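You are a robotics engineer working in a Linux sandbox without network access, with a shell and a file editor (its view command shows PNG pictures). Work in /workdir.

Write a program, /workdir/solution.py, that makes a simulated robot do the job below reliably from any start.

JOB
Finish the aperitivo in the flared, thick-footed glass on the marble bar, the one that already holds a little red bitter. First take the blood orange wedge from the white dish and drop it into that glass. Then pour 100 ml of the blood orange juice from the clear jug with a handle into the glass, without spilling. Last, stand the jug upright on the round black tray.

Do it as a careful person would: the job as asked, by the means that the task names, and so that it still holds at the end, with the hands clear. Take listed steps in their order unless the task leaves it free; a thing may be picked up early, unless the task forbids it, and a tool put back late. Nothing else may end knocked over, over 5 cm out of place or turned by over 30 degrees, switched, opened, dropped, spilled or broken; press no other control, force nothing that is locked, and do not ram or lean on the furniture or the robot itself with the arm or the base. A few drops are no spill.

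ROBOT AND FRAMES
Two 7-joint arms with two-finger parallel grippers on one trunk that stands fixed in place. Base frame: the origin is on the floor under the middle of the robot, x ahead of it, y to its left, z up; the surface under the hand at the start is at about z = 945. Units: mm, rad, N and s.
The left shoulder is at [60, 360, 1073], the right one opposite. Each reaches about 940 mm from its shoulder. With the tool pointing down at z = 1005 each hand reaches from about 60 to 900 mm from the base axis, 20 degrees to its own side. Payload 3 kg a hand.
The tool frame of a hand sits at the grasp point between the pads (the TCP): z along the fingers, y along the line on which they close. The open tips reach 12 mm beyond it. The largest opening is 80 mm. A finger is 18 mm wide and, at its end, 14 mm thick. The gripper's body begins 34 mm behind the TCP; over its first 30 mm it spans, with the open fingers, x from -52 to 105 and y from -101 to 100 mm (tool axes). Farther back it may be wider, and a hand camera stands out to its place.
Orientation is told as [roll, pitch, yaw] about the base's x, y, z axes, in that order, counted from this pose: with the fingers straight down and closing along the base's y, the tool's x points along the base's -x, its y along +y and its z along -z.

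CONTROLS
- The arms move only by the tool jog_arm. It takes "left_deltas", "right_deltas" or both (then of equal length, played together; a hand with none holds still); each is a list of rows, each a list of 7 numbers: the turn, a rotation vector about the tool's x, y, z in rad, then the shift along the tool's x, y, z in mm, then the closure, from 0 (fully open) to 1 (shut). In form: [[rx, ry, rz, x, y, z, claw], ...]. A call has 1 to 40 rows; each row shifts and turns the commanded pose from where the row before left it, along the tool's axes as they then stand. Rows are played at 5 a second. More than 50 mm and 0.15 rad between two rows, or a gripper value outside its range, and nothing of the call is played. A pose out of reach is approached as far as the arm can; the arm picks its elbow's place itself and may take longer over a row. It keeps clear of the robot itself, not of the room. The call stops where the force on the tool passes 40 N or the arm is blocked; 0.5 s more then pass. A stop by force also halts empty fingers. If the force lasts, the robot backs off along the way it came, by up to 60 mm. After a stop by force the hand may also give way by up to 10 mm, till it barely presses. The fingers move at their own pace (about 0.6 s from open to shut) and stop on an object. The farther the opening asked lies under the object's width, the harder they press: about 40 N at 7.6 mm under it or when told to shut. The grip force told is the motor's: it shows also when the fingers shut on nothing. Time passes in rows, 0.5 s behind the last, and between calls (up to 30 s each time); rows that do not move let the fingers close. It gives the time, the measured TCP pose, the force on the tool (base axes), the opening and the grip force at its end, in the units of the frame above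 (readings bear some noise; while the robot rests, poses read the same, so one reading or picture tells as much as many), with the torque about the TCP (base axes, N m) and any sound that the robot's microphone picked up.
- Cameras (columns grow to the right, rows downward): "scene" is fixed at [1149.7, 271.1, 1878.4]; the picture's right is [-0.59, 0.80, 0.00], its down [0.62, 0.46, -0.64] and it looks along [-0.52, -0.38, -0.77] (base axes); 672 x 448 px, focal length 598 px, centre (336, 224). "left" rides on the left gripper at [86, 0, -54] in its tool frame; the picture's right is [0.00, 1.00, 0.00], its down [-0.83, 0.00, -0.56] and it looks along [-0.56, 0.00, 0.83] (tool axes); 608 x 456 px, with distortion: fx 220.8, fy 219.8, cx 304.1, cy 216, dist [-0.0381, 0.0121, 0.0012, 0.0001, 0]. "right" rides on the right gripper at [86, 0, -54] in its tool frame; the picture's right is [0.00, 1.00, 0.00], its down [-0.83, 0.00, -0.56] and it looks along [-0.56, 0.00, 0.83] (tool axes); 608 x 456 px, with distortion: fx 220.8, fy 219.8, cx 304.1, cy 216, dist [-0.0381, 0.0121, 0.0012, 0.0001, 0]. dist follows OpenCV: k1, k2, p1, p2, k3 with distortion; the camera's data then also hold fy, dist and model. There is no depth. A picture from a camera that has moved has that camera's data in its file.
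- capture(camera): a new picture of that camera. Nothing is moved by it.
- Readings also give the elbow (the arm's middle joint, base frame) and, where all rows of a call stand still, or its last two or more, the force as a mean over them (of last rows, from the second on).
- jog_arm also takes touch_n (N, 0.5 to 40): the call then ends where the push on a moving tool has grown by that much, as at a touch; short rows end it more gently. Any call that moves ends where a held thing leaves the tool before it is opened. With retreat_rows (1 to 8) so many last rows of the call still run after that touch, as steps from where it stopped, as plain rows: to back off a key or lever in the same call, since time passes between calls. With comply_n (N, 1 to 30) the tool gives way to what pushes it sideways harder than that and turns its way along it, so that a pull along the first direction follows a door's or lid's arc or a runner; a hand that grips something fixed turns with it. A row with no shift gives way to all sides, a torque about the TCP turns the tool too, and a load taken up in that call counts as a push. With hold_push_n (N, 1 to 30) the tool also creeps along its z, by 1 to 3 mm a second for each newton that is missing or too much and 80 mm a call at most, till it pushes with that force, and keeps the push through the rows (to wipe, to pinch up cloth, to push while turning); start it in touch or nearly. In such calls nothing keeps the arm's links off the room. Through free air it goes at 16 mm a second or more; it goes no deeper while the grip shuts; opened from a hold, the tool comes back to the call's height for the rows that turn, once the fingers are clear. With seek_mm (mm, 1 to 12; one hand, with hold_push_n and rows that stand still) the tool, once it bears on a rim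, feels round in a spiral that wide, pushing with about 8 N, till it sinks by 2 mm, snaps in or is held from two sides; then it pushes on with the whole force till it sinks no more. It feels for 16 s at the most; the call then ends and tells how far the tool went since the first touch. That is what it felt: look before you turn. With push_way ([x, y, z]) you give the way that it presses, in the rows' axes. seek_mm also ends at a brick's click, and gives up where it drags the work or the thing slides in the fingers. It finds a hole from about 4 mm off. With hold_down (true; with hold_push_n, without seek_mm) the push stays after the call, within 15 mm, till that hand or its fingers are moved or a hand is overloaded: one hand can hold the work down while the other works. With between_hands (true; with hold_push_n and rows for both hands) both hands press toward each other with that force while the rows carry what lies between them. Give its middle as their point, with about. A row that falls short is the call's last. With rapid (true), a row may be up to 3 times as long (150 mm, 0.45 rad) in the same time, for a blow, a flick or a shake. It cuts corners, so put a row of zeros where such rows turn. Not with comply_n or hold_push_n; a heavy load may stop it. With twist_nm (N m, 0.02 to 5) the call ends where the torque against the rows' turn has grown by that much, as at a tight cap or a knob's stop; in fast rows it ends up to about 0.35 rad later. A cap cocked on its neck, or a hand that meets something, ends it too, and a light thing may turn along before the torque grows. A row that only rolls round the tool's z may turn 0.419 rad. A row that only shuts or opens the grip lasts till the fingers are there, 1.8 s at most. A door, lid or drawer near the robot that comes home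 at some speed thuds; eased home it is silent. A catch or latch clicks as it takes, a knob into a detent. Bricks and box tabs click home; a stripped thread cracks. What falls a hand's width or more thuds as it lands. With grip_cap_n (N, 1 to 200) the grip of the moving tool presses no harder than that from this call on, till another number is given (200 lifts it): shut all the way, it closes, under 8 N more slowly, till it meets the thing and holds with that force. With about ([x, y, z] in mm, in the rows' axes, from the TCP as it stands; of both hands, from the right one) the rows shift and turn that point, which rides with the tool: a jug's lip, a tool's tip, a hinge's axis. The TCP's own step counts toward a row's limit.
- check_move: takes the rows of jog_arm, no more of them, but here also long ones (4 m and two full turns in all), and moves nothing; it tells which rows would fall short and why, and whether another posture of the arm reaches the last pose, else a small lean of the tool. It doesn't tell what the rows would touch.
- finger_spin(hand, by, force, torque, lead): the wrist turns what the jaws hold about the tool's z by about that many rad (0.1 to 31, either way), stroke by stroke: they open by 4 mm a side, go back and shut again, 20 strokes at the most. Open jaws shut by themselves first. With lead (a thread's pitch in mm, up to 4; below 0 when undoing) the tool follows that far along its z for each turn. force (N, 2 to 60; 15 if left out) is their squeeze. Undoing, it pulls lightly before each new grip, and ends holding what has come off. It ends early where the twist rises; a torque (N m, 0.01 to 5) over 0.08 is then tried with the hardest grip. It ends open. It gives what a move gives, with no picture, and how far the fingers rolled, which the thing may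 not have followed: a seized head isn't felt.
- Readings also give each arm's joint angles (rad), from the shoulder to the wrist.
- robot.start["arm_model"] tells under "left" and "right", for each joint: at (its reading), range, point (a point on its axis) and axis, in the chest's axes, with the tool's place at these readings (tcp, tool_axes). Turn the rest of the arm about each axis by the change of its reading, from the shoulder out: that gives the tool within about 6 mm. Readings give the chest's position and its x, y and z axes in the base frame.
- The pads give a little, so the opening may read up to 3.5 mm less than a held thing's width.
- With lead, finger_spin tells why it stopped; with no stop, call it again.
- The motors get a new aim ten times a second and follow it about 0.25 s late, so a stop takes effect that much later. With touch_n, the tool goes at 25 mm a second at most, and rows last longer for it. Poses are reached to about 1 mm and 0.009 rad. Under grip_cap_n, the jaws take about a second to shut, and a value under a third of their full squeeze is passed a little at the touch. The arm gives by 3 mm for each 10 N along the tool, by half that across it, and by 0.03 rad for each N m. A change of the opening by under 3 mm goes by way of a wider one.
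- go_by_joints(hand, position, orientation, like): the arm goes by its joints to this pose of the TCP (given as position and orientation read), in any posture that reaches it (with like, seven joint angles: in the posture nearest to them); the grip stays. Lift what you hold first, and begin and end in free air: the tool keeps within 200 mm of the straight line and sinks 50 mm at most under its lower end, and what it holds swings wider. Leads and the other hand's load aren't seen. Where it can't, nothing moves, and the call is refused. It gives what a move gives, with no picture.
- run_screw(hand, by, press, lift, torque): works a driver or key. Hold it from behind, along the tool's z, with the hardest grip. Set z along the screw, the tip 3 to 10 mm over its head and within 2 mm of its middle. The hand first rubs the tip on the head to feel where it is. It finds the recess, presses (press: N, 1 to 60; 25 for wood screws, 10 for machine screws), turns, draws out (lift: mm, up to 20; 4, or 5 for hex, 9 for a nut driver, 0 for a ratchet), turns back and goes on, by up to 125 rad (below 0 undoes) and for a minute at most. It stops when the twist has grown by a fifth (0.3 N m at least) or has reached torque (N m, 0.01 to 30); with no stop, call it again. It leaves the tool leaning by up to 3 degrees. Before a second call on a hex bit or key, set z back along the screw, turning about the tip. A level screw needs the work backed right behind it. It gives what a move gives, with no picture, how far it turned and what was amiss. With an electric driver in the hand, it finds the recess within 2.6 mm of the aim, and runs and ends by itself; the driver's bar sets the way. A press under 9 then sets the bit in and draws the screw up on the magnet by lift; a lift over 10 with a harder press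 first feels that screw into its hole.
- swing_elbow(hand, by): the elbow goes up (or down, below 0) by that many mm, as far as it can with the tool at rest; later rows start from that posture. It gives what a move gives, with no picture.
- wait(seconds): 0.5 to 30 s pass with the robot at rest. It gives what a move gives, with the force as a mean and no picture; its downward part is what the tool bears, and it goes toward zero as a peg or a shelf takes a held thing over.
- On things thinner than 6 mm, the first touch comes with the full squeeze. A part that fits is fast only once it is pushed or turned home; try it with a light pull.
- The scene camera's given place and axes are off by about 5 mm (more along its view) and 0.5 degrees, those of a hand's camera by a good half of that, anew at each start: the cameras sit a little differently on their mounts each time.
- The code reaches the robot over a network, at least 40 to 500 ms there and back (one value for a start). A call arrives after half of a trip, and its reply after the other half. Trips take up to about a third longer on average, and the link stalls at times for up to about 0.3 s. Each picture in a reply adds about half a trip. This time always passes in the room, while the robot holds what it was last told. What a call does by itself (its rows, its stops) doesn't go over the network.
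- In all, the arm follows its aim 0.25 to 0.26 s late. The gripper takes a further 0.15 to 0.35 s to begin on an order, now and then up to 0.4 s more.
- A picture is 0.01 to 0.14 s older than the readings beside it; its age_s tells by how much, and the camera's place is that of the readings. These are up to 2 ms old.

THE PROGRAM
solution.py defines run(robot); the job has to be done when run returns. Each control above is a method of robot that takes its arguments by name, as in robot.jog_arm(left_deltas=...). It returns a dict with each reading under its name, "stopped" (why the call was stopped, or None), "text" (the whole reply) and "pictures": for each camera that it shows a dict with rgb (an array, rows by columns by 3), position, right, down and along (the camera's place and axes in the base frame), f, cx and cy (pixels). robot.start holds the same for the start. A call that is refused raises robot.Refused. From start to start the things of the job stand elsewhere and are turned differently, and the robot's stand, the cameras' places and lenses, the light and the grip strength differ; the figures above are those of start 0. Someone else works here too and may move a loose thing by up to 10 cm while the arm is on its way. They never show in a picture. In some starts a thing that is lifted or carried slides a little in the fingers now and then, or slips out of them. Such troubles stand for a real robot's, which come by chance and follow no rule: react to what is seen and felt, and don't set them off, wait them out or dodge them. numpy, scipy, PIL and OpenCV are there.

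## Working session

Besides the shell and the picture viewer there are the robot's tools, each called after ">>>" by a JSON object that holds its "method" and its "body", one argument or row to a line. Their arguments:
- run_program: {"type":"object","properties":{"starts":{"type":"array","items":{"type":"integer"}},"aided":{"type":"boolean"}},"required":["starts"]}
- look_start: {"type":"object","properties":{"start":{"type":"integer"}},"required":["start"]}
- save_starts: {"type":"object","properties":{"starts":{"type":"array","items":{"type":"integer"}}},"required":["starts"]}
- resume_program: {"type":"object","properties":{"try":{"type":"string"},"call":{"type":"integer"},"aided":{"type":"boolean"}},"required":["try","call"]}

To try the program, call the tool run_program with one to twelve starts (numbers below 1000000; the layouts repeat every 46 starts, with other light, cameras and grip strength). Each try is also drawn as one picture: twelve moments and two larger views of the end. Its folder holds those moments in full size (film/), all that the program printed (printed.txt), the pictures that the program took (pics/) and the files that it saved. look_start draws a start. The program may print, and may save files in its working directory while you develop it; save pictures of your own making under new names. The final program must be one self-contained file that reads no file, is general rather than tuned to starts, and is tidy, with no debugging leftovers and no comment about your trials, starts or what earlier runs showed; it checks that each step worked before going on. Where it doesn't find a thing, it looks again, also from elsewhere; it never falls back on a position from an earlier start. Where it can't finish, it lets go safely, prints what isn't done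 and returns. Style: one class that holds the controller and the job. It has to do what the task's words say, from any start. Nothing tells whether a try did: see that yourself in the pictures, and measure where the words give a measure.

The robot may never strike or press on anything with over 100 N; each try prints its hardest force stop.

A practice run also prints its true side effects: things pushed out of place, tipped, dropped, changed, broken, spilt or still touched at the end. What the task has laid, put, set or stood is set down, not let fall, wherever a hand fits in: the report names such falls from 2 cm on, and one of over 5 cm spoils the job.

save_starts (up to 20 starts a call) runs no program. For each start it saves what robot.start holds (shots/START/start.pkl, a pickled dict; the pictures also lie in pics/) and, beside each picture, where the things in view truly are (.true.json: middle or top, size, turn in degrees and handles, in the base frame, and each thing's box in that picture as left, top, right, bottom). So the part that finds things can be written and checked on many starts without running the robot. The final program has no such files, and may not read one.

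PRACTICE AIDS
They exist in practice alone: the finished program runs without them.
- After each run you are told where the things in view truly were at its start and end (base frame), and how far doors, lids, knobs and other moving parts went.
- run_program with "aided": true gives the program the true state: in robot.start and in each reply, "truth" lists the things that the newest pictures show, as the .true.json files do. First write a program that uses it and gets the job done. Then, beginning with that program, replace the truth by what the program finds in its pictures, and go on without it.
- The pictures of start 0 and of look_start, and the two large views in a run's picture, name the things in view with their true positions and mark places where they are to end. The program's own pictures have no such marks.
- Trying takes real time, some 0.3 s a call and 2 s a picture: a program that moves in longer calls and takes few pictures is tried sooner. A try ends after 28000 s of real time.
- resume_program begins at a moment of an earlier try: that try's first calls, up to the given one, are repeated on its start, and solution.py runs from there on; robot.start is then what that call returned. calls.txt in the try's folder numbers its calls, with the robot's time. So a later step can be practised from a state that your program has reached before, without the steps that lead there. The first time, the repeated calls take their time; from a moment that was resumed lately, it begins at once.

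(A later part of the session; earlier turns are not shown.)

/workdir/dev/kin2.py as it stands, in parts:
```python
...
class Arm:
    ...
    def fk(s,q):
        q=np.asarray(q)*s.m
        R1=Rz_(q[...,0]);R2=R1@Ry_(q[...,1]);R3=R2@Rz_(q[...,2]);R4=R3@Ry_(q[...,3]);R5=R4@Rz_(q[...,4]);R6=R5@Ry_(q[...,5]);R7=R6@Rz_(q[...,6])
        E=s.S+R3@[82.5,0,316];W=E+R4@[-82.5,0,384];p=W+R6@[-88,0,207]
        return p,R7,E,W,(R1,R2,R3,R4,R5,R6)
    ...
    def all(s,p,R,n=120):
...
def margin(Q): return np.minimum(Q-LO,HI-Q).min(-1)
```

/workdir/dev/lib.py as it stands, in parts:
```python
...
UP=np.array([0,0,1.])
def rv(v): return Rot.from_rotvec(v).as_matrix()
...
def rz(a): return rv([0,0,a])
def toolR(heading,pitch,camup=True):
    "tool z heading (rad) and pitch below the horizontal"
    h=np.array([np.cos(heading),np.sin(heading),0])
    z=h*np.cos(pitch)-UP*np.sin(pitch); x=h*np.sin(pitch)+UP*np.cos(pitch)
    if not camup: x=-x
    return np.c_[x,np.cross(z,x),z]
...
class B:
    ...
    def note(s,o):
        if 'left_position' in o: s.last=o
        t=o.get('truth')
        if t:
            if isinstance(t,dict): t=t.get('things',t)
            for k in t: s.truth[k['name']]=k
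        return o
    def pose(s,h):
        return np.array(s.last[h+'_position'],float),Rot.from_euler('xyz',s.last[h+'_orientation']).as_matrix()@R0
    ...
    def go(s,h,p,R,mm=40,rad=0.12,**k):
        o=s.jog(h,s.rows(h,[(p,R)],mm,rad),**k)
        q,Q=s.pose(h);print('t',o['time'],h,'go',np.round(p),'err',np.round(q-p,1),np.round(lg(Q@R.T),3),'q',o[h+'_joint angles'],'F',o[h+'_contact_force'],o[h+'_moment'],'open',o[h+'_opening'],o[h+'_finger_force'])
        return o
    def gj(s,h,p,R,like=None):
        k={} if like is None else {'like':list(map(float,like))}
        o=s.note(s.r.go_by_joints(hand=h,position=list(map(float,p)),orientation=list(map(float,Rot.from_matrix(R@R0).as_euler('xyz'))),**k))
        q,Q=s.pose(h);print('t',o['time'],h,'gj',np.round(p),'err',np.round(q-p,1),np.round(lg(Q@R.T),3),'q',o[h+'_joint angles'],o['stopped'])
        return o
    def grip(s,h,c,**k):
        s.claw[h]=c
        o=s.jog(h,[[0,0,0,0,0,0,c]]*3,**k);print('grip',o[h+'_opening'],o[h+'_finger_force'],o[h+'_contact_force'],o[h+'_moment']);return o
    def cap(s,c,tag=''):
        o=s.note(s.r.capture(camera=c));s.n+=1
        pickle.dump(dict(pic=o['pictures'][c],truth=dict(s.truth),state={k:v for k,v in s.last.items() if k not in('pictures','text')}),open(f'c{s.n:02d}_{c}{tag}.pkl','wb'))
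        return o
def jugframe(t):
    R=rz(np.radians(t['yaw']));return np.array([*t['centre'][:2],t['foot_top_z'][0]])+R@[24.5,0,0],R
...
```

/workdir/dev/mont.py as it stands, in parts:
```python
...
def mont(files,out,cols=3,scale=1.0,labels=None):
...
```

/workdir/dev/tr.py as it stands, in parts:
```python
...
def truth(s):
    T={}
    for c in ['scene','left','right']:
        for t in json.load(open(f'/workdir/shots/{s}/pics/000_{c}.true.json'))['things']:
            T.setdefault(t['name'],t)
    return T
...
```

```bash
cd /workdir/dev; cat > e8.py <<'E'
np.set_printoptions(precision=2,suppress=True,linewidth=200)
def best(A,g,R):
    Q=A.all(g,R,150)
    if not len(Q): return 0,None
    p,_,E,W,_=A.fk(Q)
    ok=(E[:,2]>1150)&(W[:,2]>1050)&((E[:,1]-A.S[1])*A.sg<120)&(Q[:,1]>-.3);m=margin(Q)*ok
    return m.max(),Q[m.argmax()]
def run(robot):
    b=B(robot)
    def tj(tag):
        b.cap('scene',tag);t=b.truth['juice jug'];print('   JUG',tag,t['centre'],t['yaw'],t['tilt'],t.get('handles'),t['foot_top_z'])
    t=b.truth['juice jug'];c,J=jugframe(t)
    opts=[(best(Arm(h),c+J@[-89,0,100],toolR(np.radians(t['yaw']-sg*80),0))[0],h,sg) for h in('left',) for sg in(1,-1)]
    _,h,sg=max(opts);print(opts);A=Arm(h);o='left' if h=='right' else 'right'
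    p,R=b.pose(o);b.go(o,[350,450*A.sg,1400],R)
    first=True
    for (z,pitch,beta,last) in [(100,0,10,0),(106,0,10,0),(85,0,10,0),(100,15,15,0),(100,30,22,0)]:
        print('==== grasp',z,pitch,beta)
        t=b.truth['juice jug'];c,J=jugframe(t);hd=np.radians(t['yaw']-sg*(90-beta))
        R=toolR(hd,np.radians(pitch));g=c+J@[-89,0,z];pre=g-R[:,2]*45
        b.claw[h]=.6
        if first:
            b.grip(h,.6);m,q=best(A,pre+[0,0,120],R);print('plan',m,q);b.gj(h,pre+[0,0,120],R,q);first=False
        b.go(h,pre,R);b.cap(h,'pre');b.go(h,g-R[:,2]*20,R,mm=15);b.go(h,g,R,mm=3,touch_n=4);tj('touch');b.grip(h,1);b.cap(h,'held');tj('held')
        b.go(h,g+[0,0,50],R,mm=6)
        tj('lift');b.cap(h,'lift');robot.wait(seconds=5);tj('lift5')
        b.go(h,g+[0,0,25],R,mm=8);b.go(h,g,R,mm=3,touch_n=20);b.grip(h,.6);b.go(h,pre,R,mm=15);tj('down')
E
cat lib.py kin2.py e8.py > ../solution.py
```

```text
(no output)
```

>>> {"method": "run_program", "body": {
  "starts": [12],
  "aided": true
}}

```text
start 12: the program ran to its end; ended at 120 s after 93 calls; force stops 0; side effects: juice jug is still touched; picture: runs/011_start12/film.png
truly, at the start (base frame, mm): blood orange wedge middle [626.0, 293.0, 966.0], turned -90.0 degrees; rocks glass middle [888.0, 21.0, 1014.0], turned -118.0 degrees; juice jug middle [505.0, 75.0, 1020.0], turned 68.0 degrees; round tray middle [479.0, -436.0, 957.0], turned 138.0 degrees; garnish dish middle [610.0, 293.0, 957.0], turned -90.0 degrees
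truly, at the end (base frame, mm): blood orange wedge middle [626.0, 293.0, 966.0], turned -90.0 degrees; rocks glass middle [888.0, 21.0, 1014.0], turned -118.0 degrees; juice jug middle [449.0, 61.0, 1029.0], turned 51.0 degrees; round tray middle [479.0, -436.0, 957.0], turned 138.0 degrees; garnish dish middle [610.0, 293.0, 957.0], turned -90.0 degrees
, -0.862] F [-1.2, -1.0, -4.3] [-0.37, 0.13, 0.03] open 15.1 22.3
t 95.6 left go [ 473.    9. 1045.] err [-1. -0.  3.] [ 0.01 -0.01  0.  ] q [-1.178, 0.298, 2.053, 2.559, -2.192, 1.005, -0.784] F [-3.8, -1.3, 7.8] [-0.06, -0.12, 0.08] open 11.6 21.8
grip 31.8 0.1 [0.0, -0.2, -0.2] [0.02, 0.0, -0.02]
t 99.7 left go [ 430.   16. 1057.] err [ 1.6  1.2 -4.2] [-0.03  0.01 -0.  ] q [-1.222, 0.456, 2.162, 2.672, -2.159, 1.114, -0.817] F [-0.1, 0.1, -0.7] [0.02, 0.0, 0.0] open 31.8 0.1
   JUG down [496.0, 67.0, 1020.0] 67.0 0 [[471.0, 9.0, 1027.0]] [945.0, 1095.0]
==== grasp 100 30 22
t 101.0 left go [ 432.    8. 1068.] err [-0.5  0.4 -0.4] [-0. -0. -0.] q [-1.175, 0.459, 2.176, 2.539, -1.723, 1.091, -1.075] F [-0.5, 0.0, 1.0] [-0.01, 0.02, -0.03] open 31.8 0.0
t 102.2 left go [ 453.    8. 1055.] err [-0.4 -0.2 -0.4] [-0. -0. -0.] q [-1.141, 0.387, 2.084, 2.503, -1.759, 1.014, -1.045] F [-1.1, -0.1, 0.7] [0.01, -0.01, 0.01] open 31.8 0.0
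t 104.2 left go [ 471.    8. 1045.] err [ 0.6 -0.7 -0.4] [-0.    0.01  0.  ] q [-1.103, 0.321, 1.993, 2.463, -1.773, 0.935, -1.025] F [-0.1, 0.0, -1.2] [0.01, -0.04, -0.03] open 31.8 0.1
   JUG touch [496.0, 67.0, 1020.0] 67.0 0 [[471.0, 9.0, 1027.0]] [945.0, 1095.0]
grip 11.9 22.4 [0.9, 2.1, 0.9] [0.03, -0.01, -0.03]
   JUG held [495.0, 65.0, 1020.0] 68.0 0 [[472.0, 7.0, 1027.0]] [945.0, 1095.0]
t 108.9 left go [ 471.    8. 1095.] err [-0.7 -0.5  1.5] [ 0.01  0.   -0.  ] q [-1.178, 0.45, 2.126, 2.445, -1.712, 1.038, -1.182] F [-0.2, 0.9, -5.2] [-0.11, 0.12, -0.04] open 11.8 21.7
   JUG lift [498.0, 39.0, 1040.0] 36.0 37 [[459.0, 7.0, 1078.0]] [930.0, 1151.0]
   JUG lift5 [498.0, 39.0, 1040.0] 36.0 37 [[459.0, 7.0, 1078.0]] [930.0, 1151.0]
t 116.4 left go [ 471.    8. 1070.] err [ 1.2 -1.4  0.3] [-0.01 -0.01  0.  ] q [-1.141, 0.391, 2.058, 2.457, -1.758, 0.99, -1.089] F [-1.0, -1.1, -1.7] [-0.03, -0.06, 0.07] open 0.0 17.6
STOPPED stopped in row 1 (left hand): the held thing left the tool; the commanded pose is now the measured one
t 117.2 left go [ 471.    8. 1045.] err [ 0.7 -1.9 25.2] [-0.01 -0.    0.  ] q [-1.138, 0.389, 2.056, 2.456, -1.752, 0.99, -1.087] F [-0.5, -0.8, 0.9] [-0.02, -0.02, 0.04] open 0.0 17.2
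grip 31.4 0.0 [-2.4, -3.0, 2.6] [0.06, -0.04, 0.05]
t 119.8 left go [ 432.    8. 1068.] err [ 3.   2.3 -2.5] [-0.01 -0.01 -0.  ] q [-1.164, 0.466, 2.154, 2.543, -1.747, 1.087, -1.065] F [1.1, -1.0, -4.0] [-0.15, -0.05, -0.06] open 31.8 0.1
   JUG down [448.0, 61.0, 1029.0] 51.0 10 [[410.0, 14.0, 1046.0]] [941.0, 1117.0]
```

```bash
cd /workdir/runs/011_start12; grep -v '^t ' printed.txt; grep '^t ' printed.txt | cut -c1-220| head -14; ls
```

```text
[(np.float64(0.4749589089785018), 'left', 1), (0, 'left', -1)]
==== grasp 100 0 10
grip 32.4 0.0 [0.0, 0.4, 0.6] [0.0, -0.03, -0.03]
plan 0.3552968539388619 [-1.48  0.58  2.45  2.68 -2.28  1.19 -0.92]
   JUG touch [505.0, 75.0, 1020.0] 68.0 0 [[481.0, 17.0, 1027.0]] [945.0, 1095.0]
grip 11.6 21.4 [1.9, 1.3, -0.2] [-0.02, 0.0, 0.02]
   JUG held [504.0, 72.0, 1020.0] 68.0 0 [[481.0, 14.0, 1027.0]] [945.0, 1095.0]
   JUG lift [496.0, 66.0, 1053.0] 69.0 16 [[475.0, 11.0, 1078.0]] [960.0, 1146.0]
   JUG lift5 [496.0, 65.0, 1053.0] 69.0 16 [[475.0, 11.0, 1077.0]] [960.0, 1146.0]
grip 31.6 0.1 [0.4, 0.3, -0.5] [0.01, 0.02, 0.0]
   JUG down [505.0, 73.0, 1020.0] 67.0 0 [[480.0, 15.0, 1027.0]] [945.0, 1095.0]
==== grasp 106 0 10
   JUG touch [505.0, 73.0, 1020.0] 67.0 0 [[480.0, 15.0, 1027.0]] [945.0, 1095.0]
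grip 12.4 21.8 [0.5, 2.0, 0.2] [-0.14, 0.07, 0.04]
   JUG held [504.0, 71.0, 1020.0] 67.0 0 [[479.0, 13.0, 1027.0]] [945.0, 1096.0]
   JUG lift [499.0, 67.0, 1063.0] 67.0 9 [[475.0, 11.0, 1079.0]] [977.0, 1148.0]
   JUG lift5 [499.0, 67.0, 1063.0] 67.0 9 [[475.0, 11.0, 1079.0]] [977.0, 1148.0]
grip 31.8 0.2 [0.4, 0.8, -0.2] [-0.01, 0.0, 0.0]
   JUG down [501.0, 70.0, 1020.0] 64.0 0 [[473.0, 14.0, 1027.0]] [945.0, 1095.0]
==== grasp 85 0 10
   JUG touch [501.0, 70.0, 1020.0] 64.0 0 [[473.0, 14.0, 1027.0]] [945.0, 1095.0]
grip 11.7 22.0 [0.5, 2.4, 0.1] [-0.02, 0.02, 0.01]
   JUG held [500.0, 69.0, 1020.0] 65.0 0 [[473.0, 12.0, 1027.0]] [945.0, 1095.0]
   JUG lift [496.0, 63.0, 1050.0] 66.0 18 [[473.0, 11.0, 1077.0]] [955.0, 1146.0]
   JUG lift5 [496.0, 63.0, 1050.0] 66.0 18 [[473.0, 11.0, 1077.0]] [955.0, 1146.0]
grip 31.8 0.0 [0.7, 0.1, -0.9] [0.01, 0.01, -0.02]
   JUG down [500.0, 67.0, 1020.0] 65.0 0 [[473.0, 11.0, 1027.0]] [945.0, 1095.0]
==== grasp 100 15 15
   JUG touch [500.0, 67.0, 1020.0] 65.0 0 [[473.0, 11.0, 1027.0]] [945.0, 1095.0]
grip 12.1 22.2 [-0.5, 1.2, -0.4] [-0.06, 0.06, -0.06]
   JUG held [499.0, 66.0, 1020.0] 65.0 0 [[472.0, 9.0, 1027.0]] [945.0, 1095.0]
   JUG lift [490.0, 59.0, 1053.0] 70.0 14 [[470.0, 4.0, 1075.0]] [960.0, 1145.0]
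   JUG lift5 [490.0, 59.0, 1052.0] 70.0 14 [[470.0, 4.0, 1074.0]] [959.0, 1145.0]
grip 31.8 0.1 [0.0, -0.2, -0.2] [0.02, 0.0, -0.02]
   JUG down [496.0, 67.0, 1020.0] 67.0 0 [[471.0, 9.0, 1027.0]] [945.0, 1095.0]
==== grasp 100 30 22
   JUG touch [496.0, 67.0, 1020.0] 67.0 0 [[471.0, 9.0, 1027.0]] [945.0, 1095.0]
grip 11.9 22.4 [0.9, 2.1, 0.9] [0.03, -0.01, -0.03]
   JUG held [495.0, 65.0, 1020.0] 68.0 0 [[472.0, 7.0, 1027.0]] [945.0, 1095.0]
   JUG lift [498.0, 39.0, 1040.0] 36.0 37 [[459.0, 7.0, 1078.0]] [930.0, 1151.0]
   JUG lift5 [498.0, 39.0, 1040.0] 36.0 37 [[459.0, 7.0, 1078.0]] [930.0, 1151.0]
STOPPED stopped in row 1 (left hand): the held thing left the tool; the commanded pose is now the measured one
grip 31.4 0.0 [-2.4, -3.0, 2.6] [0.06, -0.04, 0.05]
   JUG down [448.0, 61.0, 1029.0] 51.0 10 [[410.0, 14.0, 1046.0]] [941.0, 1117.0]
t 2.8 right go [ 350 -450 1400] err [0.7 1.4 0.4] [0. 0. 0.] q [0.009, -0.599, -0.161, 1.754, -0.098, 1.977, -0.162] F [0.1, -0.8, 0.3] [0.0, -0.03, -0.03] open 80.4 0.1
t 9.3 left gj [ 437.   25. 1165.] err [-0.   0.4  0.4] [ 0. -0. -0.] q [-1.428, 0.611, 2.402, 2.688, -2.299, 1.216, -0.944] None
t 10.8 left go [ 437.   25. 1045.] err [-1.  -0.2 -0.6] [ 0. -0. -0.] q [-1.286, 0.262, 2.236, 2.731, -2.368, 1.29, -0.543] F [0.0, -0.3, 0.1] [0.03, 0.0, 0.03] open 32.4 0.0
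t 12.0 left go [ 461.   19. 1045.] err [0.2 1.  0.1] [-0.  0. -0.] q [-1.276, 0.194, 2.176, 2.663, -2.4, 1.223, -0.51] F [0.8, 0.7, -0.2] [-0.01, 0.01, -0.02] open 32.4 0.1
t 14.0 left go [ 481.   15. 1045.] err [ 1.8 -1.8 -0.2] [ 0. -0. -0.] q [-1.26, 0.11, 2.131, 2.597, -2.409, 1.161, -0.464] F [0.4, 0.0, 0.4] [0.03, 0.03, -0.02] open 32.4 0.0
t 18.5 left go [ 481.   15. 1095.] err [-1.7  0.3  1. ] [-0.  0.  0.] q [-1.344, 0.326, 2.218, 2.611, -2.405, 1.162, -0.672] F [0.3, -0.2, -8.1] [-0.49, 0.14, 0.03] open 16.6 22.4
t 25.9 left go [ 481.   15. 1070.] err [-0.3 -0.7 -0.4] [ 0.  0. -0.] q [-1.3, 0.227, 2.171, 2.608, -2.414, 1.168, -0.576] F [-1.6, -1.5, -5.8] [-0.42, 0.11, 0.03] open 15.1 21.8
t 28.3 left go [ 481.   15. 1045.] err [ 0.7 -0.9  3.2] [ 0.01 -0.01  0.  ] q [-1.264, 0.122, 2.136, 2.604, -2.409, 1.178, -0.478] F [-0.5, -0.1, 6.0] [-0.07, -0.09, 0.06] open 11.7 21.3
t 32.2 left go [ 437.   25. 1045.] err [ 0.6  0.8 -2.8] [-0.01  0.02  0.  ] q [-1.25, 0.276, 2.19, 2.728, -2.368, 1.285, -0.546] F [0.3, -0.1, 0.2] [-0.01, 0.0, 0.0] open 31.6 0.1
t 33.2 left go [ 436.   24. 1051.] err [-1.2 -0.4 -0.2] [-0.  0.  0.] q [-1.262, 0.311, 2.204, 2.738, -2.395, 1.295, -0.578] F [1.1, -1.2, -0.2] [-0.03, -0.01, 0.01] open 31.6 0.1
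t 34.3 left go [ 460.   18. 1051.] err [-0.5 -0.6  0.6] [-0.   -0.01 -0.01] q [-1.269, 0.229, 2.168, 2.67, -2.431, 1.227, -0.527] F [-0.4, 0.6, -0.5] [0.0, 0.02, -0.01] open 31.6 0.0
t 36.3 left go [ 480.   14. 1051.] err [ 1.6 -0.7  0. ] [0.01 0.   0.  ] q [-1.251, 0.155, 2.117, 2.604, -2.431, 1.159, -0.499] F [0.1, -0.5, -0.6] [-0.01, 0.01, 0.03] open 31.6 0.0
t 40.8 left go [ 480.   14. 1101.] err [-0.7  0.5  0.5] [-0.  0.  0.] q [-1.325, 0.356, 2.196, 2.611, -2.428, 1.159, -0.693] F [0.9, 0.3, -7.5] [-0.59, 0.22, -0.02] open 15.3 21.9
t 48.3 left go [ 480.   14. 1076.] err [ 0.  -0.4 -1. ] [-0.    0.   -0.01] q [-1.281, 0.269, 2.145, 2.613, -2.449, 1.161, -0.597] F [0.5, 0.1, -8.9] [-0.55, 0.22, 0.02] open 15.4 21.6
c01_leftpre.pkl
c02_scenetouch.pkl
c03_leftheld.pkl
c04_sceneheld.pkl
c05_scenelift.pkl
c06_leftlift.pkl
c07_scenelift5.pkl
c08_scenedown.pkl
c09_leftpre.pkl
c10_scenetouch.pkl
c11_leftheld.pkl
c12_sceneheld.pkl
c13_scenelift.pkl
c14_leftlift.pkl
c15_scenelift5.pkl
c16_scenedown.pkl
c17_leftpre.pkl
c18_scenetouch.pkl
c19_leftheld.pkl
c20_sceneheld.pkl
c21_scenelift.pkl
c22_leftlift.pkl
c23_scenelift5.pkl
c24_scenedown.pkl
c25_leftpre.pkl
c26_scenetouch.pkl
c27_leftheld.pkl
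c28_sceneheld.pkl
c29_scenelift.pkl
c30_leftlift.pkl
c31_scenelift5.pkl
c32_scenedown.pkl
c33_leftpre.pkl
c34_scenetouch.pkl
c35_leftheld.pkl
c36_sceneheld.pkl
c37_scenelift.pkl
c38_leftlift.pkl
c39_scenelift5.pkl
c40_scenedown.pkl
calls.txt
film
film.png
pics
printed.txt
solution.py
```

View /workdir/runs/011_start12/film.png

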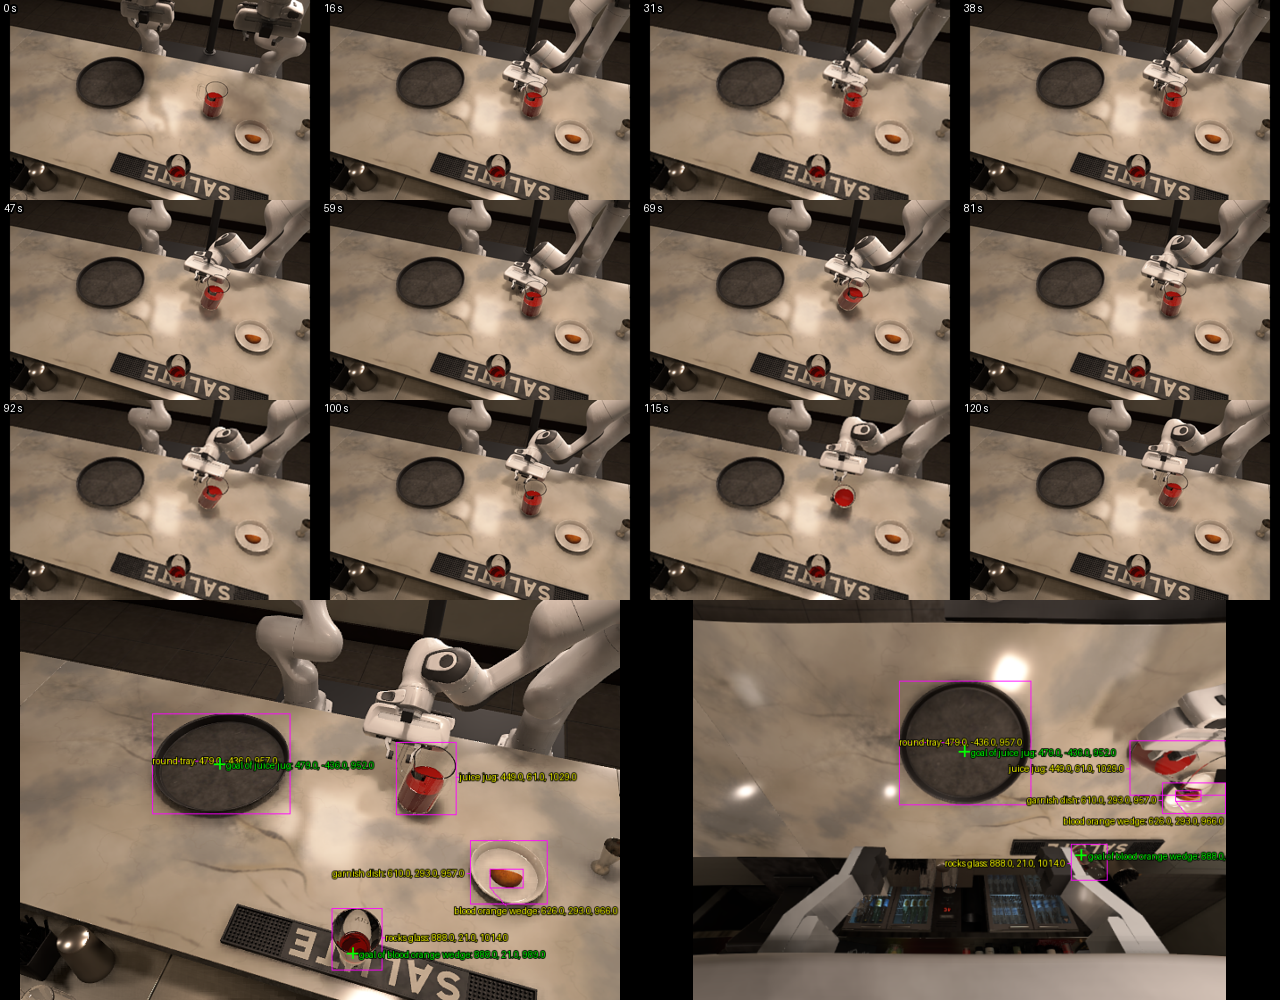

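```bash
cd /workdir/dev; cat > e9.py <<'E'
np.set_printoptions(precision=2,suppress=True,linewidth=200)
def best(A,g,R):
    Q=A.all(g,R,150)
    if not len(Q): return 0,None
    p,_,E,W,_=A.fk(Q)
    ok=(E[:,2]>1150)&(W[:,2]>1050)&((E[:,1]-A.S[1])*A.sg<120)&(Q[:,1]>-.3);m=margin(Q)*ok
    return m.max(),Q[m.argmax()]
def run(robot):
    b=B(robot)
    def tj(tag):
        b.cap('scene',tag);t=b.truth['juice jug'];print('   JUG',tag,t['centre'],t['yaw'],t['tilt'],t.get('handles'),t['foot_top_z'])
    def weigh(s):
        o=b.note(robot.wait(seconds=s));print('   W',o[h+'_mean force'],o[h+'_moment'],o[h+'_opening'],o['text'][-150:] if 'sound' in o['text'] else '')
    t=b.truth['juice jug'];c,J=jugframe(t)
    opts=[(best(Arm(h),c+J@[-89,0,100],toolR(np.radians(t['yaw']-sg*80),0))[0],h,sg) for h in('left',) for sg in(1,-1)]
    _,h,sg=max(opts);print(opts);A=Arm(h);o='left' if h=='right' else 'right'
    p,R=b.pose(o);b.go(o,[350,450*A.sg*-1,1400],R)
    z,beta=109,10
    hd=np.radians(t['yaw']-sg*(90-beta))
    R=toolR(hd,0.02);g=c+J@[-89,0,z];pre=g-R[:,2]*45
    Gp,GR=J.T@(g-c),J.T@R
    b.grip(h,.6);m,q=best(A,pre+[0,0,120],R);print('plan',m,q);b.gj(h,pre+[0,0,120],R,q)
    b.go(h,pre,R);b.cap(h,'pre');b.go(h,g-R[:,2]*20,R,mm=15);b.go(h,g,R,mm=3,touch_n=4);tj('touch');weigh(10);b.grip(h,1);b.cap(h,'held');tj('held')
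    b.go(h,g+[0,0,80],R,mm=6);tj('lift');b.cap(h,'lift');weigh(10)
    gl=np.array([*b.truth['rocks glass']['centre'][:2],1072.]);d=gl-A.S;az=np.arctan2(d[1],d[0])+sg*np.radians(50)
    X=np.array([np.cos(az),np.sin(az),0])
    def at(th,back,up):
        M=rz(az)@rv([0,np.radians(th),0]);lip=gl-X*back+UP*up
        return lip+M@(Gp-[45,0,150]),M@GR
    b.go(h,*at(0,90,100),mm=20,rad=.06);tj('near');weigh(10)
    b.go(h,*at(25,50,70),mm=20,rad=.06);tj('25')
    b.go(h,*at(45,15,45),mm=20,rad=.04);tj('45');weigh(10);b.cap(h,'45')
    for th in(50,53,56,58,60,62,64):
        b.go(h,*at(th,15,35),mm=5,rad=.01);tj(str(th));b.cap(h,str(th));weigh(5);weigh(10)
    b.go(h,*at(45,15,45),mm=20,rad=.04);weigh(10)
    b.go(h,*at(25,50,70),mm=20,rad=.06);b.go(h,*at(0,90,100),mm=20,rad=.06);tj('near');weigh(10)
    print(b.truth['rocks glass'],b.truth['juice jug'])
E
cat lib.py kin2.py e9.py > ../solution.py
```

```text
(no output)
```

>>> {"method": "run_program", "body": {
  "starts": [12],
  "aided": true
}}

```text
start 12: the program crashed; ended at 5 s after 3 calls; force stops 0; side effects: none; picture: runs/012_start12/film.png
truly, at the start (base frame, mm): blood orange wedge middle [626.0, 293.0, 966.0], turned -90.0 degrees; rocks glass middle [888.0, 21.0, 1014.0], turned -118.0 degrees; juice jug middle [505.0, 75.0, 1020.0], turned 68.0 degrees; round tray middle [479.0, -436.0, 957.0], turned 138.0 degrees; garnish dish middle [610.0, 293.0, 957.0], turned -90.0 degrees
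truly, at the end (base frame, mm): blood orange wedge middle [626.0, 293.0, 966.0], turned -90.0 degrees; rocks glass middle [888.0, 21.0, 1014.0], turned -118.0 degrees; juice jug middle [505.0, 75.0, 1020.0], turned 68.0 degrees; round tray middle [479.0, -436.0, 957.0], turned 138.0 degrees; garnish dish middle [610.0, 293.0, 957.0], turned -90.0 degrees
[(np.float64(0.4749589089785018), 'left', 1), (0, 'left', -1)]
t 2.4 right go [ 350  450 1400] err [  73.9 -393.2  -42.8] [0. 0. 0.] q [0.374, 0.141, 0.555, 1.161, -0.077, 1.861, 0.901] F [-0.2, -1.0, -0.6] [-0.01, 0.0, 0.01] open 80.4 0.1
grip 32.2 0.0 [-0.1, -0.2, -0.4] [0.0, 0.01, 0.01]
plan 0.3707484723077772 [-1.5   0.6   2.48  2.67 -2.25  1.16 -0.96]
Traceback (most recent call last):
  File "solution.py", line 134, in run
    b.grip(h,.6);m,q=best(A,pre+[0,0,120],R);print('plan',m,q);b.gj(h,pre+[0,0,120],R,q)
                                                               ~~~~^^^^^^^^^^^^^^^^^^^^^
  File "solution.py", line 55, in gj
    o=s.note(s.r.go_by_joints(hand=h,position=list(map(float,p)),orientation=list(map(float,Rot.from_matrix(R@R0).as_euler('xyz'))),**k))
             ~~~~~~~~~~~~~~~~^^^^^^^^^^^^^^^^^^^^^^^^^^^^^^^^^^^^^^^^^^^^^^^^^^^^^^^^^^^^^^^^^^^^^^^^^^^^^^^^^^^^^^^^^^^^^^^^^^^^^^^^^^^
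Refused: it found no way there; nothing moved
```

```bash
cd /workdir/dev; sed -i 's/450\*A.sg\*-1/450*A.sg/' e9.py; cat lib.py kin2.py e9.py > ../solution.py
```

```text
(no output)
```

>>> {"method": "run_program", "body": {
  "starts": [12],
  "aided": true
}}

```text
start 12: the program ran to its end; ended at 225 s after 66 calls; force stops 0; side effects: juice jug tipped; spilled 58 ml or g; juice jug is still touched; something was spilt; picture: runs/013_start12/film.png
truly, at the start (base frame, mm): blood orange wedge middle [626.0, 293.0, 966.0], turned -90.0 degrees; rocks glass middle [888.0, 21.0, 1014.0], turned -118.0 degrees; juice jug middle [505.0, 75.0, 1020.0], turned 68.0 degrees; round tray middle [479.0, -436.0, 957.0], turned 138.0 degrees; garnish dish middle [610.0, 293.0, 957.0], turned -90.0 degrees
truly, at the end (base frame, mm): blood orange wedge middle [626.0, 293.0, 966.0], turned -90.0 degrees; rocks glass middle [888.0, 21.0, 1014.0], turned -118.0 degrees; juice jug middle [703.0, -102.0, 1064.0], turned -53.0 degrees; round tray middle [479.0, -436.0, 957.0], turned 138.0 degrees; bar mat middle [892.0, 62.0, 951.0], turned -90.0 degrees; garnish dish middle [610.0, 293.0, 957.0], turned -90.0 degrees
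.6] [ 0.03 -0.06  0.01] q [0.014, 1.065, 0.778, 0.644, -2.539, -0.559, -0.361] F [0.1, 1.0, -7.8] [0.1, 0.03, -0.1] open 11.8 21.7
   JUG 58 [780.0, -42.0, 1124.0] -4.0 58 [[752.0, -38.0, 1180.0]] [1019.0, 1228.0]
   W [-0.11, 0.11, -8.24] [0.08, 0.04, 0.01] 11.8 
   W [-0.04, 0.11, -8.28] [0.05, 0.06, -0.02] 11.8 
t 145.8 left go [ 784.  -34. 1203.] err [-12.5  -2.4 -10.3] [ 0.04 -0.09  0.01] q [0.003, 1.061, 0.787, 0.658, -2.534, -0.555, -0.361] F [-0.4, 0.1, -8.2] [0.08, 0.06, 0.05] open 11.8 22.1
   JUG 60 [779.0, -41.0, 1125.0] -5.0 59 [[752.0, -37.0, 1182.0]] [1021.0, 1230.0]
   W [0.02, 0.06, -8.25] [0.06, 0.04, -0.01] 11.8 
   W [0.06, -0.04, -8.26] [0.09, 0.06, 0.03] 11.8 
t 163.5 left go [ 787.  -32. 1206.] err [-15.3  -2.4 -12.5] [ 0.04 -0.1   0.01] q [0.037, 1.072, 0.742, 0.599, -2.524, -0.592, -0.316] F [0.2, -0.4, -7.9] [0.05, 0.03, 0.03] open 11.8 22.4
   JUG 62 [778.0, -40.0, 1126.0] -5.0 60 [[752.0, -36.0, 1184.0]] [1022.0, 1230.0]
   W [0.05, -0.03, -8.05] [0.07, 0.02, 0.01] 11.8 
   W [0.07, 0.07, -8.01] [0.04, 0.04, 0.04] 11.8 
t 181.2 left go [ 790.  -30. 1209.] err [-17.8  -3.3 -14.5] [ 0.05 -0.11  0.02] q [0.016, 1.058, 0.759, 0.639, -2.519, -0.567, -0.312] F [-0.6, -0.4, -7.5] [0.07, 0.0, 0.0] open 11.8 22.1
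   JUG 64 [777.0, -39.0, 1128.0] -6.0 61 [[752.0, -35.0, 1185.0]] [1024.0, 1231.0]
   W [-0.03, -0.09, -7.9] [0.06, 0.04, -0.04] 11.8 
   W [-0.04, -0.01, -7.74] [0.05, 0.0, 0.0] 11.8 
t 199.5 left go [ 765.  -44. 1183.] err [-1.3 -0.5  0.3] [-0.    0.01 -0.  ] q [-0.119, 1.049, 0.962, 0.867, -2.574, -0.424, -0.614] F [0.7, -0.4, -7.4] [-0.04, 0.11, 0.02] open 11.8 22.3
   W [-0.05, 0.01, -7.84] [0.02, 0.08, -0.02] 11.8 
t 212.1 left go [ 721.  -67. 1161.] err [-0.3 -0.3  0. ] [-0.  0. -0.] q [-0.398, 1.182, 1.368, 1.34, -2.662, -0.059, -1.196] F [0.4, -0.5, -8.1] [-0.09, 0.25, 0.05] open 11.8 21.8
t 214.3 left go [ 690.  -83. 1131.] err [ 0.4  0.3 -0.7] [0.01 0.   0.01] q [-0.483, 1.461, 1.574, 1.56, -2.836, 0.173, -1.768] F [-0.2, -0.1, -9.0] [0.18, 0.41, 0.04] open 11.5 22.8
   JUG near [712.0, -102.0, 1068.0] -45.0 40 [[681.0, -71.0, 1113.0]] [962.0, 1173.0]
   W [0.06, 0.0, -7.73] [0.14, 0.1, -0.02] 11.9 
{'name': 'rocks glass', 'centre': [888.0, 21.0, 1014.0], 'size': [89.0, 89.0, 115.0], 'yaw': -118.0, 'tilt': 0, 'foot_top_z': [957.0, 1072.0]} {'name': 'juice jug', 'centre': [703.0, -102.0, 1064.0], 'size': [142.0, 94.0, 150.0], 'yaw': -53.0, 'tilt': 45, 'foot_top_z': [961.0, 1168.0], 'handles': [[680.0, -71.0, 1114.0]]}
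```

```bash
cd /workdir/runs/013_start12; cut -c1-230 printed.txt | head -50; cd /workdir/dev; cat mont.py; python - <<'E'
import pickle,glob,sys
from mont import mont
fs=sorted(glob.glob('/workdir/runs/013_start12/c*.pkl'));print([f.split('/')[-1] for f in fs])
sel=[f for f in fs if any(k in f for k in('lift','near','45','62','64'))][:12]
mont([pickle.load(open(f,'rb'))['pic']['rgb'] for f in sel],'a.png',3,1,[f.split('/')[-1] for f in sel])
E
```

```text
[(np.float64(0.4749589089785018), 'left', 1), (0, 'left', -1)]
t 2.8 right go [ 350 -450 1400] err [0.7 1.4 0.4] [0. 0. 0.] q [0.009, -0.599, -0.161, 1.754, -0.098, 1.977, -0.162] F [0.1, -0.8, 0.3] [0.0, -0.03, -0.03] open 80.4 0.1
grip 32.4 0.0 [0.0, 0.4, 0.6] [0.0, -0.03, -0.03]
plan 0.3707484723077772 [-1.5   0.6   2.48  2.67 -2.25  1.16 -0.96]
t 9.5 left gj [ 437.   25. 1175.] err [-0.1 -0.4  0.4] [ 0. -0. -0.] q [-1.445, 0.627, 2.424, 2.67, -2.265, 1.185, -0.981] None
t 11.0 left go [ 437.   25. 1055.] err [-0.   0.5 -1. ] [ 0.   -0.    0.01] q [-1.33, 0.302, 2.272, 2.726, -2.353, 1.262, -0.597] F [0.1, -0.3, 0.2] [0.03, 0.0, 0.03] open 32.4 0.0
t 12.2 left go [ 461.   19. 1054.] err [-0.4  0.8  0. ] [-0.01 -0.   -0.  ] q [-1.318, 0.239, 2.213, 2.665, -2.395, 1.201, -0.552] F [-0.3, 0.3, 0.9] [0.04, 0.02, -0.02] open 32.4 0.0
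t 14.2 left go [ 481.   15. 1054.] err [ 0.8 -1.1  0.8] [ 0.  0. -0.] q [-1.302, 0.169, 2.166, 2.601, -2.409, 1.14, -0.524] F [1.0, -0.8, -0.2] [0.02, 0.02, 0.0] open 32.4 0.0
   JUG touch [505.0, 75.0, 1020.0] 68.0 0 [[481.0, 17.0, 1027.0]] [945.0, 1095.0]
   W [0.0, -0.02, -0.08] [-0.03, -0.03, 0.0] 32.4 
grip 15.1 22.0 [-0.2, 2.1, 1.0] [-0.19, 0.03, -0.02]
   JUG held [503.0, 71.0, 1020.0] 69.0 0 [[481.0, 13.0, 1027.0]] [945.0, 1096.0]
t 30.3 left go [ 481.   15. 1134.] err [-0.2  0.   0.3] [ 0.    0.   -0.01] q [-1.408, 0.426, 2.285, 2.583, -2.367, 1.105, -0.805] F [-0.4, 0.1, -9.4] [-0.58, 0.22, -0.02] open 16.9 22.0
   JUG lift [500.0, 68.0, 1095.0] 68.0 6 [[477.0, 11.0, 1109.0]] [1012.0, 1179.0]
   W [-0.08, -0.02, -8.51] [-0.63, 0.22, 0.0] 16.9 
t 43.5 left go [ 690.  -83. 1131.] err [-112.4   52.8    1.2] [0.01 0.01 0.38] q [-0.86, 0.716, 1.621, 2.251, -2.852, 0.792, -0.939] F [-1.2, -0.1, -8.2] [-0.43, 0.42, 0.04] open 15.9 22.0
   JUG near [613.0, 9.0, 1090.0] 42.0 16 [[570.0, -31.0, 1113.0]] [995.0, 1185.0]
   W [0.04, 0.02, -8.39] [-0.4, 0.38, 0.02] 15.9 
t 55.0 left go [ 721.  -67. 1161.] err [-135.4   35.5  -25.9] [ 0.27 -0.32  0.36] q [-0.84, 0.894, 1.627, 2.231, -2.855, 0.803, -1.093] F [0.2, -0.4, -8.5] [-0.38, 0.37, -0.01] open 15.8 21.6
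   JUG 25 [624.0, 5.0, 1092.0] 38.0 17 [[578.0, -31.0, 1116.0]] [997.0, 1187.0]
t 60.8 left go [ 765.  -44. 1183.] err [-0.6 -0.5 -0.1] [ 0.01 -0.    0.01] q [-0.07, 0.948, 0.695, 0.991, -2.032, -0.459, -0.977] F [-0.2, -1.7, -8.3] [0.03, 0.15, 0.03] open 11.8 21.4
   JUG 45 [782.0, -44.0, 1117.0] 0.0 49 [[747.0, -43.0, 1169.0]] [1011.0, 1223.0]
   W [-0.04, -0.03, -8.45] [0.0, 0.15, -0.02] 11.8 
t 74.3 left go [ 771.  -41. 1183.] err [-1.   0.3 -0.1] [ 0. -0.  0.] q [0.03, 0.965, 0.531, 0.85, -2.03, -0.555, -0.77] F [-0.3, 0.3, -7.8] [0.04, 0.11, -0.01] open 11.8 22.0
   JUG 50 [782.0, -43.0, 1116.0] -3.0 54 [[751.0, -41.0, 1171.0]] [1011.0, 1222.0]
   W [-0.17, -0.04, -8.46] [0.08, 0.08, 0.0] 11.8 
   W [0.03, 0.01, -8.46] [0.06, 0.12, 0.01] 11.8 
t 92.7 left go [ 774.  -39. 1189.] err [-2.8  0.1 -1.8] [ 0.01 -0.01  0.01] q [0.009, 1.072, 0.798, 0.651, -2.555, -0.553, -0.4] F [0.4, 0.4, -7.6] [0.08, 0.04, -0.02] open 11.8 22.1
   JUG 53 [781.0, -42.0, 1121.0] -3.0 56 [[752.0, -39.0, 1176.0]] [1016.0, 1225.0]
   W [0.1, 0.03, -8.42] [0.03, 0.04, 0.02] 11.8 
   W [-0.06, -0.06, -8.44] [-0.01, 0.07, -0.01] 11.8 
t 110.5 left go [ 778.  -37. 1195.] err [-7.  -1.6 -5.6] [ 0.02 -0.04  0.01] q [0.044, 1.08, 0.749, 0.592, -2.541, -0.588, -0.353] F [0.1, -0.1, -8.1] [0.06, 0.07, 0.03] open 11.8 21.9
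   JUG 56 [780.0, -42.0, 1122.0] -4.0 58 [[752.0, -39.0, 1179.0]] [1018.0, 1227.0]
   W [0.08, -0.13, -8.34] [0.05, 0.04, 0.0] 11.8 
   W [0.05, 0.03, -8.32] [0.01, 0.03, 0.01] 11.8 
t 128.0 left go [ 781.  -35. 1199.] err [-9.1 -2.1 -7.6] [ 0.03 -0.06  0.01] q [0.014, 1.065, 0.778, 0.644, -2.539, -0.559, -0.361] F [0.1, 1.0, -7.8] [0.1, 0.03, -0.1] open 11.8 21.7
   JUG 58 [780.0, -42.0, 1124.0] -4.0 58 [[752.0, -38.0, 1180.0]] [1019.0, 1228.0]
   W [-0.11, 0.11, -8.24] [0.08, 0.04, 0.01] 11.8 
   W [-0.04, 0.11, -8.28] [0.05, 0.06, -0.02] 11.8 
t 145.8 left go [ 784.  -34. 1203.] err [-12.5  -2.4 -10.3] [ 0.04 -0.09  0.01] q [0.003, 1.061, 0.787, 0.658, -2.534, -0.555, -0.361] F [-0.4, 0.1, -8.2] [0.08, 0.06, 0.05] open 11.8 22.1
   JUG 60 [779.0, -41.0, 1125.0] -5.0 59 [[752.0, -37.0, 1182.0]] [1021.0, 1230.0]
   W [0.02, 0.06, -8.25] [0.06, 0.04, -0.01] 11.8 
   W [0.06, -0.04, -8.26] [0.09, 0.06, 0.03] 11.8 
t 163.5 left go [ 787.  -32. 1206.] err [-15.3  -2.4 -12.5] [ 0.04 -0.1   0.01] q [0.037, 1.072, 0.742, 0.599, -2.524, -0.592, -0.316] F [0.2, -0.4, -7.9] [0.05, 0.03, 0.03] open 11.8 22.4
   JUG 62 [778.0, -40.0, 1126.0] -5.0 60 [[752.0, -36.0, 1184.0]] [1022.0, 1230.0]
   W [0.05, -0.03, -8.05] [0.07, 0.02, 0.01] 11.8 
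   W [0.07, 0.07, -8.01] [0.04, 0.04, 0.04] 11.8 
t 181.2 left go [ 790.  -30. 1209.] err [-17.8  -3.3 -14.5] [ 0.05 -0.11  0.02] q [0.016, 1.058, 0.759, 0.639, -2.519, -0.567, -0.312] F [-0.6, -0.4, -7.5] [0.07, 0.0, 0.0] open 11.8 22.1
   JUG 64 [777.0, -39.0, 1128.0] -6.0 61 [[752.0, -35.0, 1185.0]] [1024.0, 1231.0]
   W [-0.03, -0.09, -7.9] [0.06, 0.04, -0.04] 11.8 
from PIL import Image, ImageDraw
import sys
def mont(files,out,cols=3,scale=1.0,labels=None):
    ims=[Image.open(f).convert('RGB') if isinstance(f,str) else Image.fromarray(f) for f in files]
    ims=[i.resize((int(i.width*scale),int(i.height*scale)),Image.LANCZOS) for i in ims]
    w=max(i.width for i in ims);h=max(i.height for i in ims)
    rows=(len(ims)+cols-1)//cols
    M=Image.new('RGB',(w*cols,h*rows))
    for k,i in enumerate(ims):
        if labels: ImageDraw.Draw(i).text((3,3),str(labels[k]),fill=(0,255,0))
        M.paste(i,((k%cols)*w,(k//cols)*h))
    M.save(out)
['c01_leftpre.pkl', 'c02_scenetouch.pkl', 'c03_leftheld.pkl', 'c04_sceneheld.pkl', 'c05_scenelift.pkl', 'c06_leftlift.pkl', 'c07_scenenear.pkl', 'c08_scene25.pkl', 'c09_scene45.pkl', 'c10_left45.pkl', 'c11_scene50.pkl', 'c12_left50.pkl', 'c13_scene53.pkl', 'c14_left53.pkl', 'c15_scene56.pkl', 'c16_left56.pkl', 'c17_scene58.pkl', 'c18_left58.pkl', 'c19_scene60.pkl', 'c20_left60.pkl', 'c21_scene62.pkl', 'c22_left62.pkl', 'c23_scene64.pkl', 'c24_left64.pkl', 'c25_scenenear.pkl']
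```

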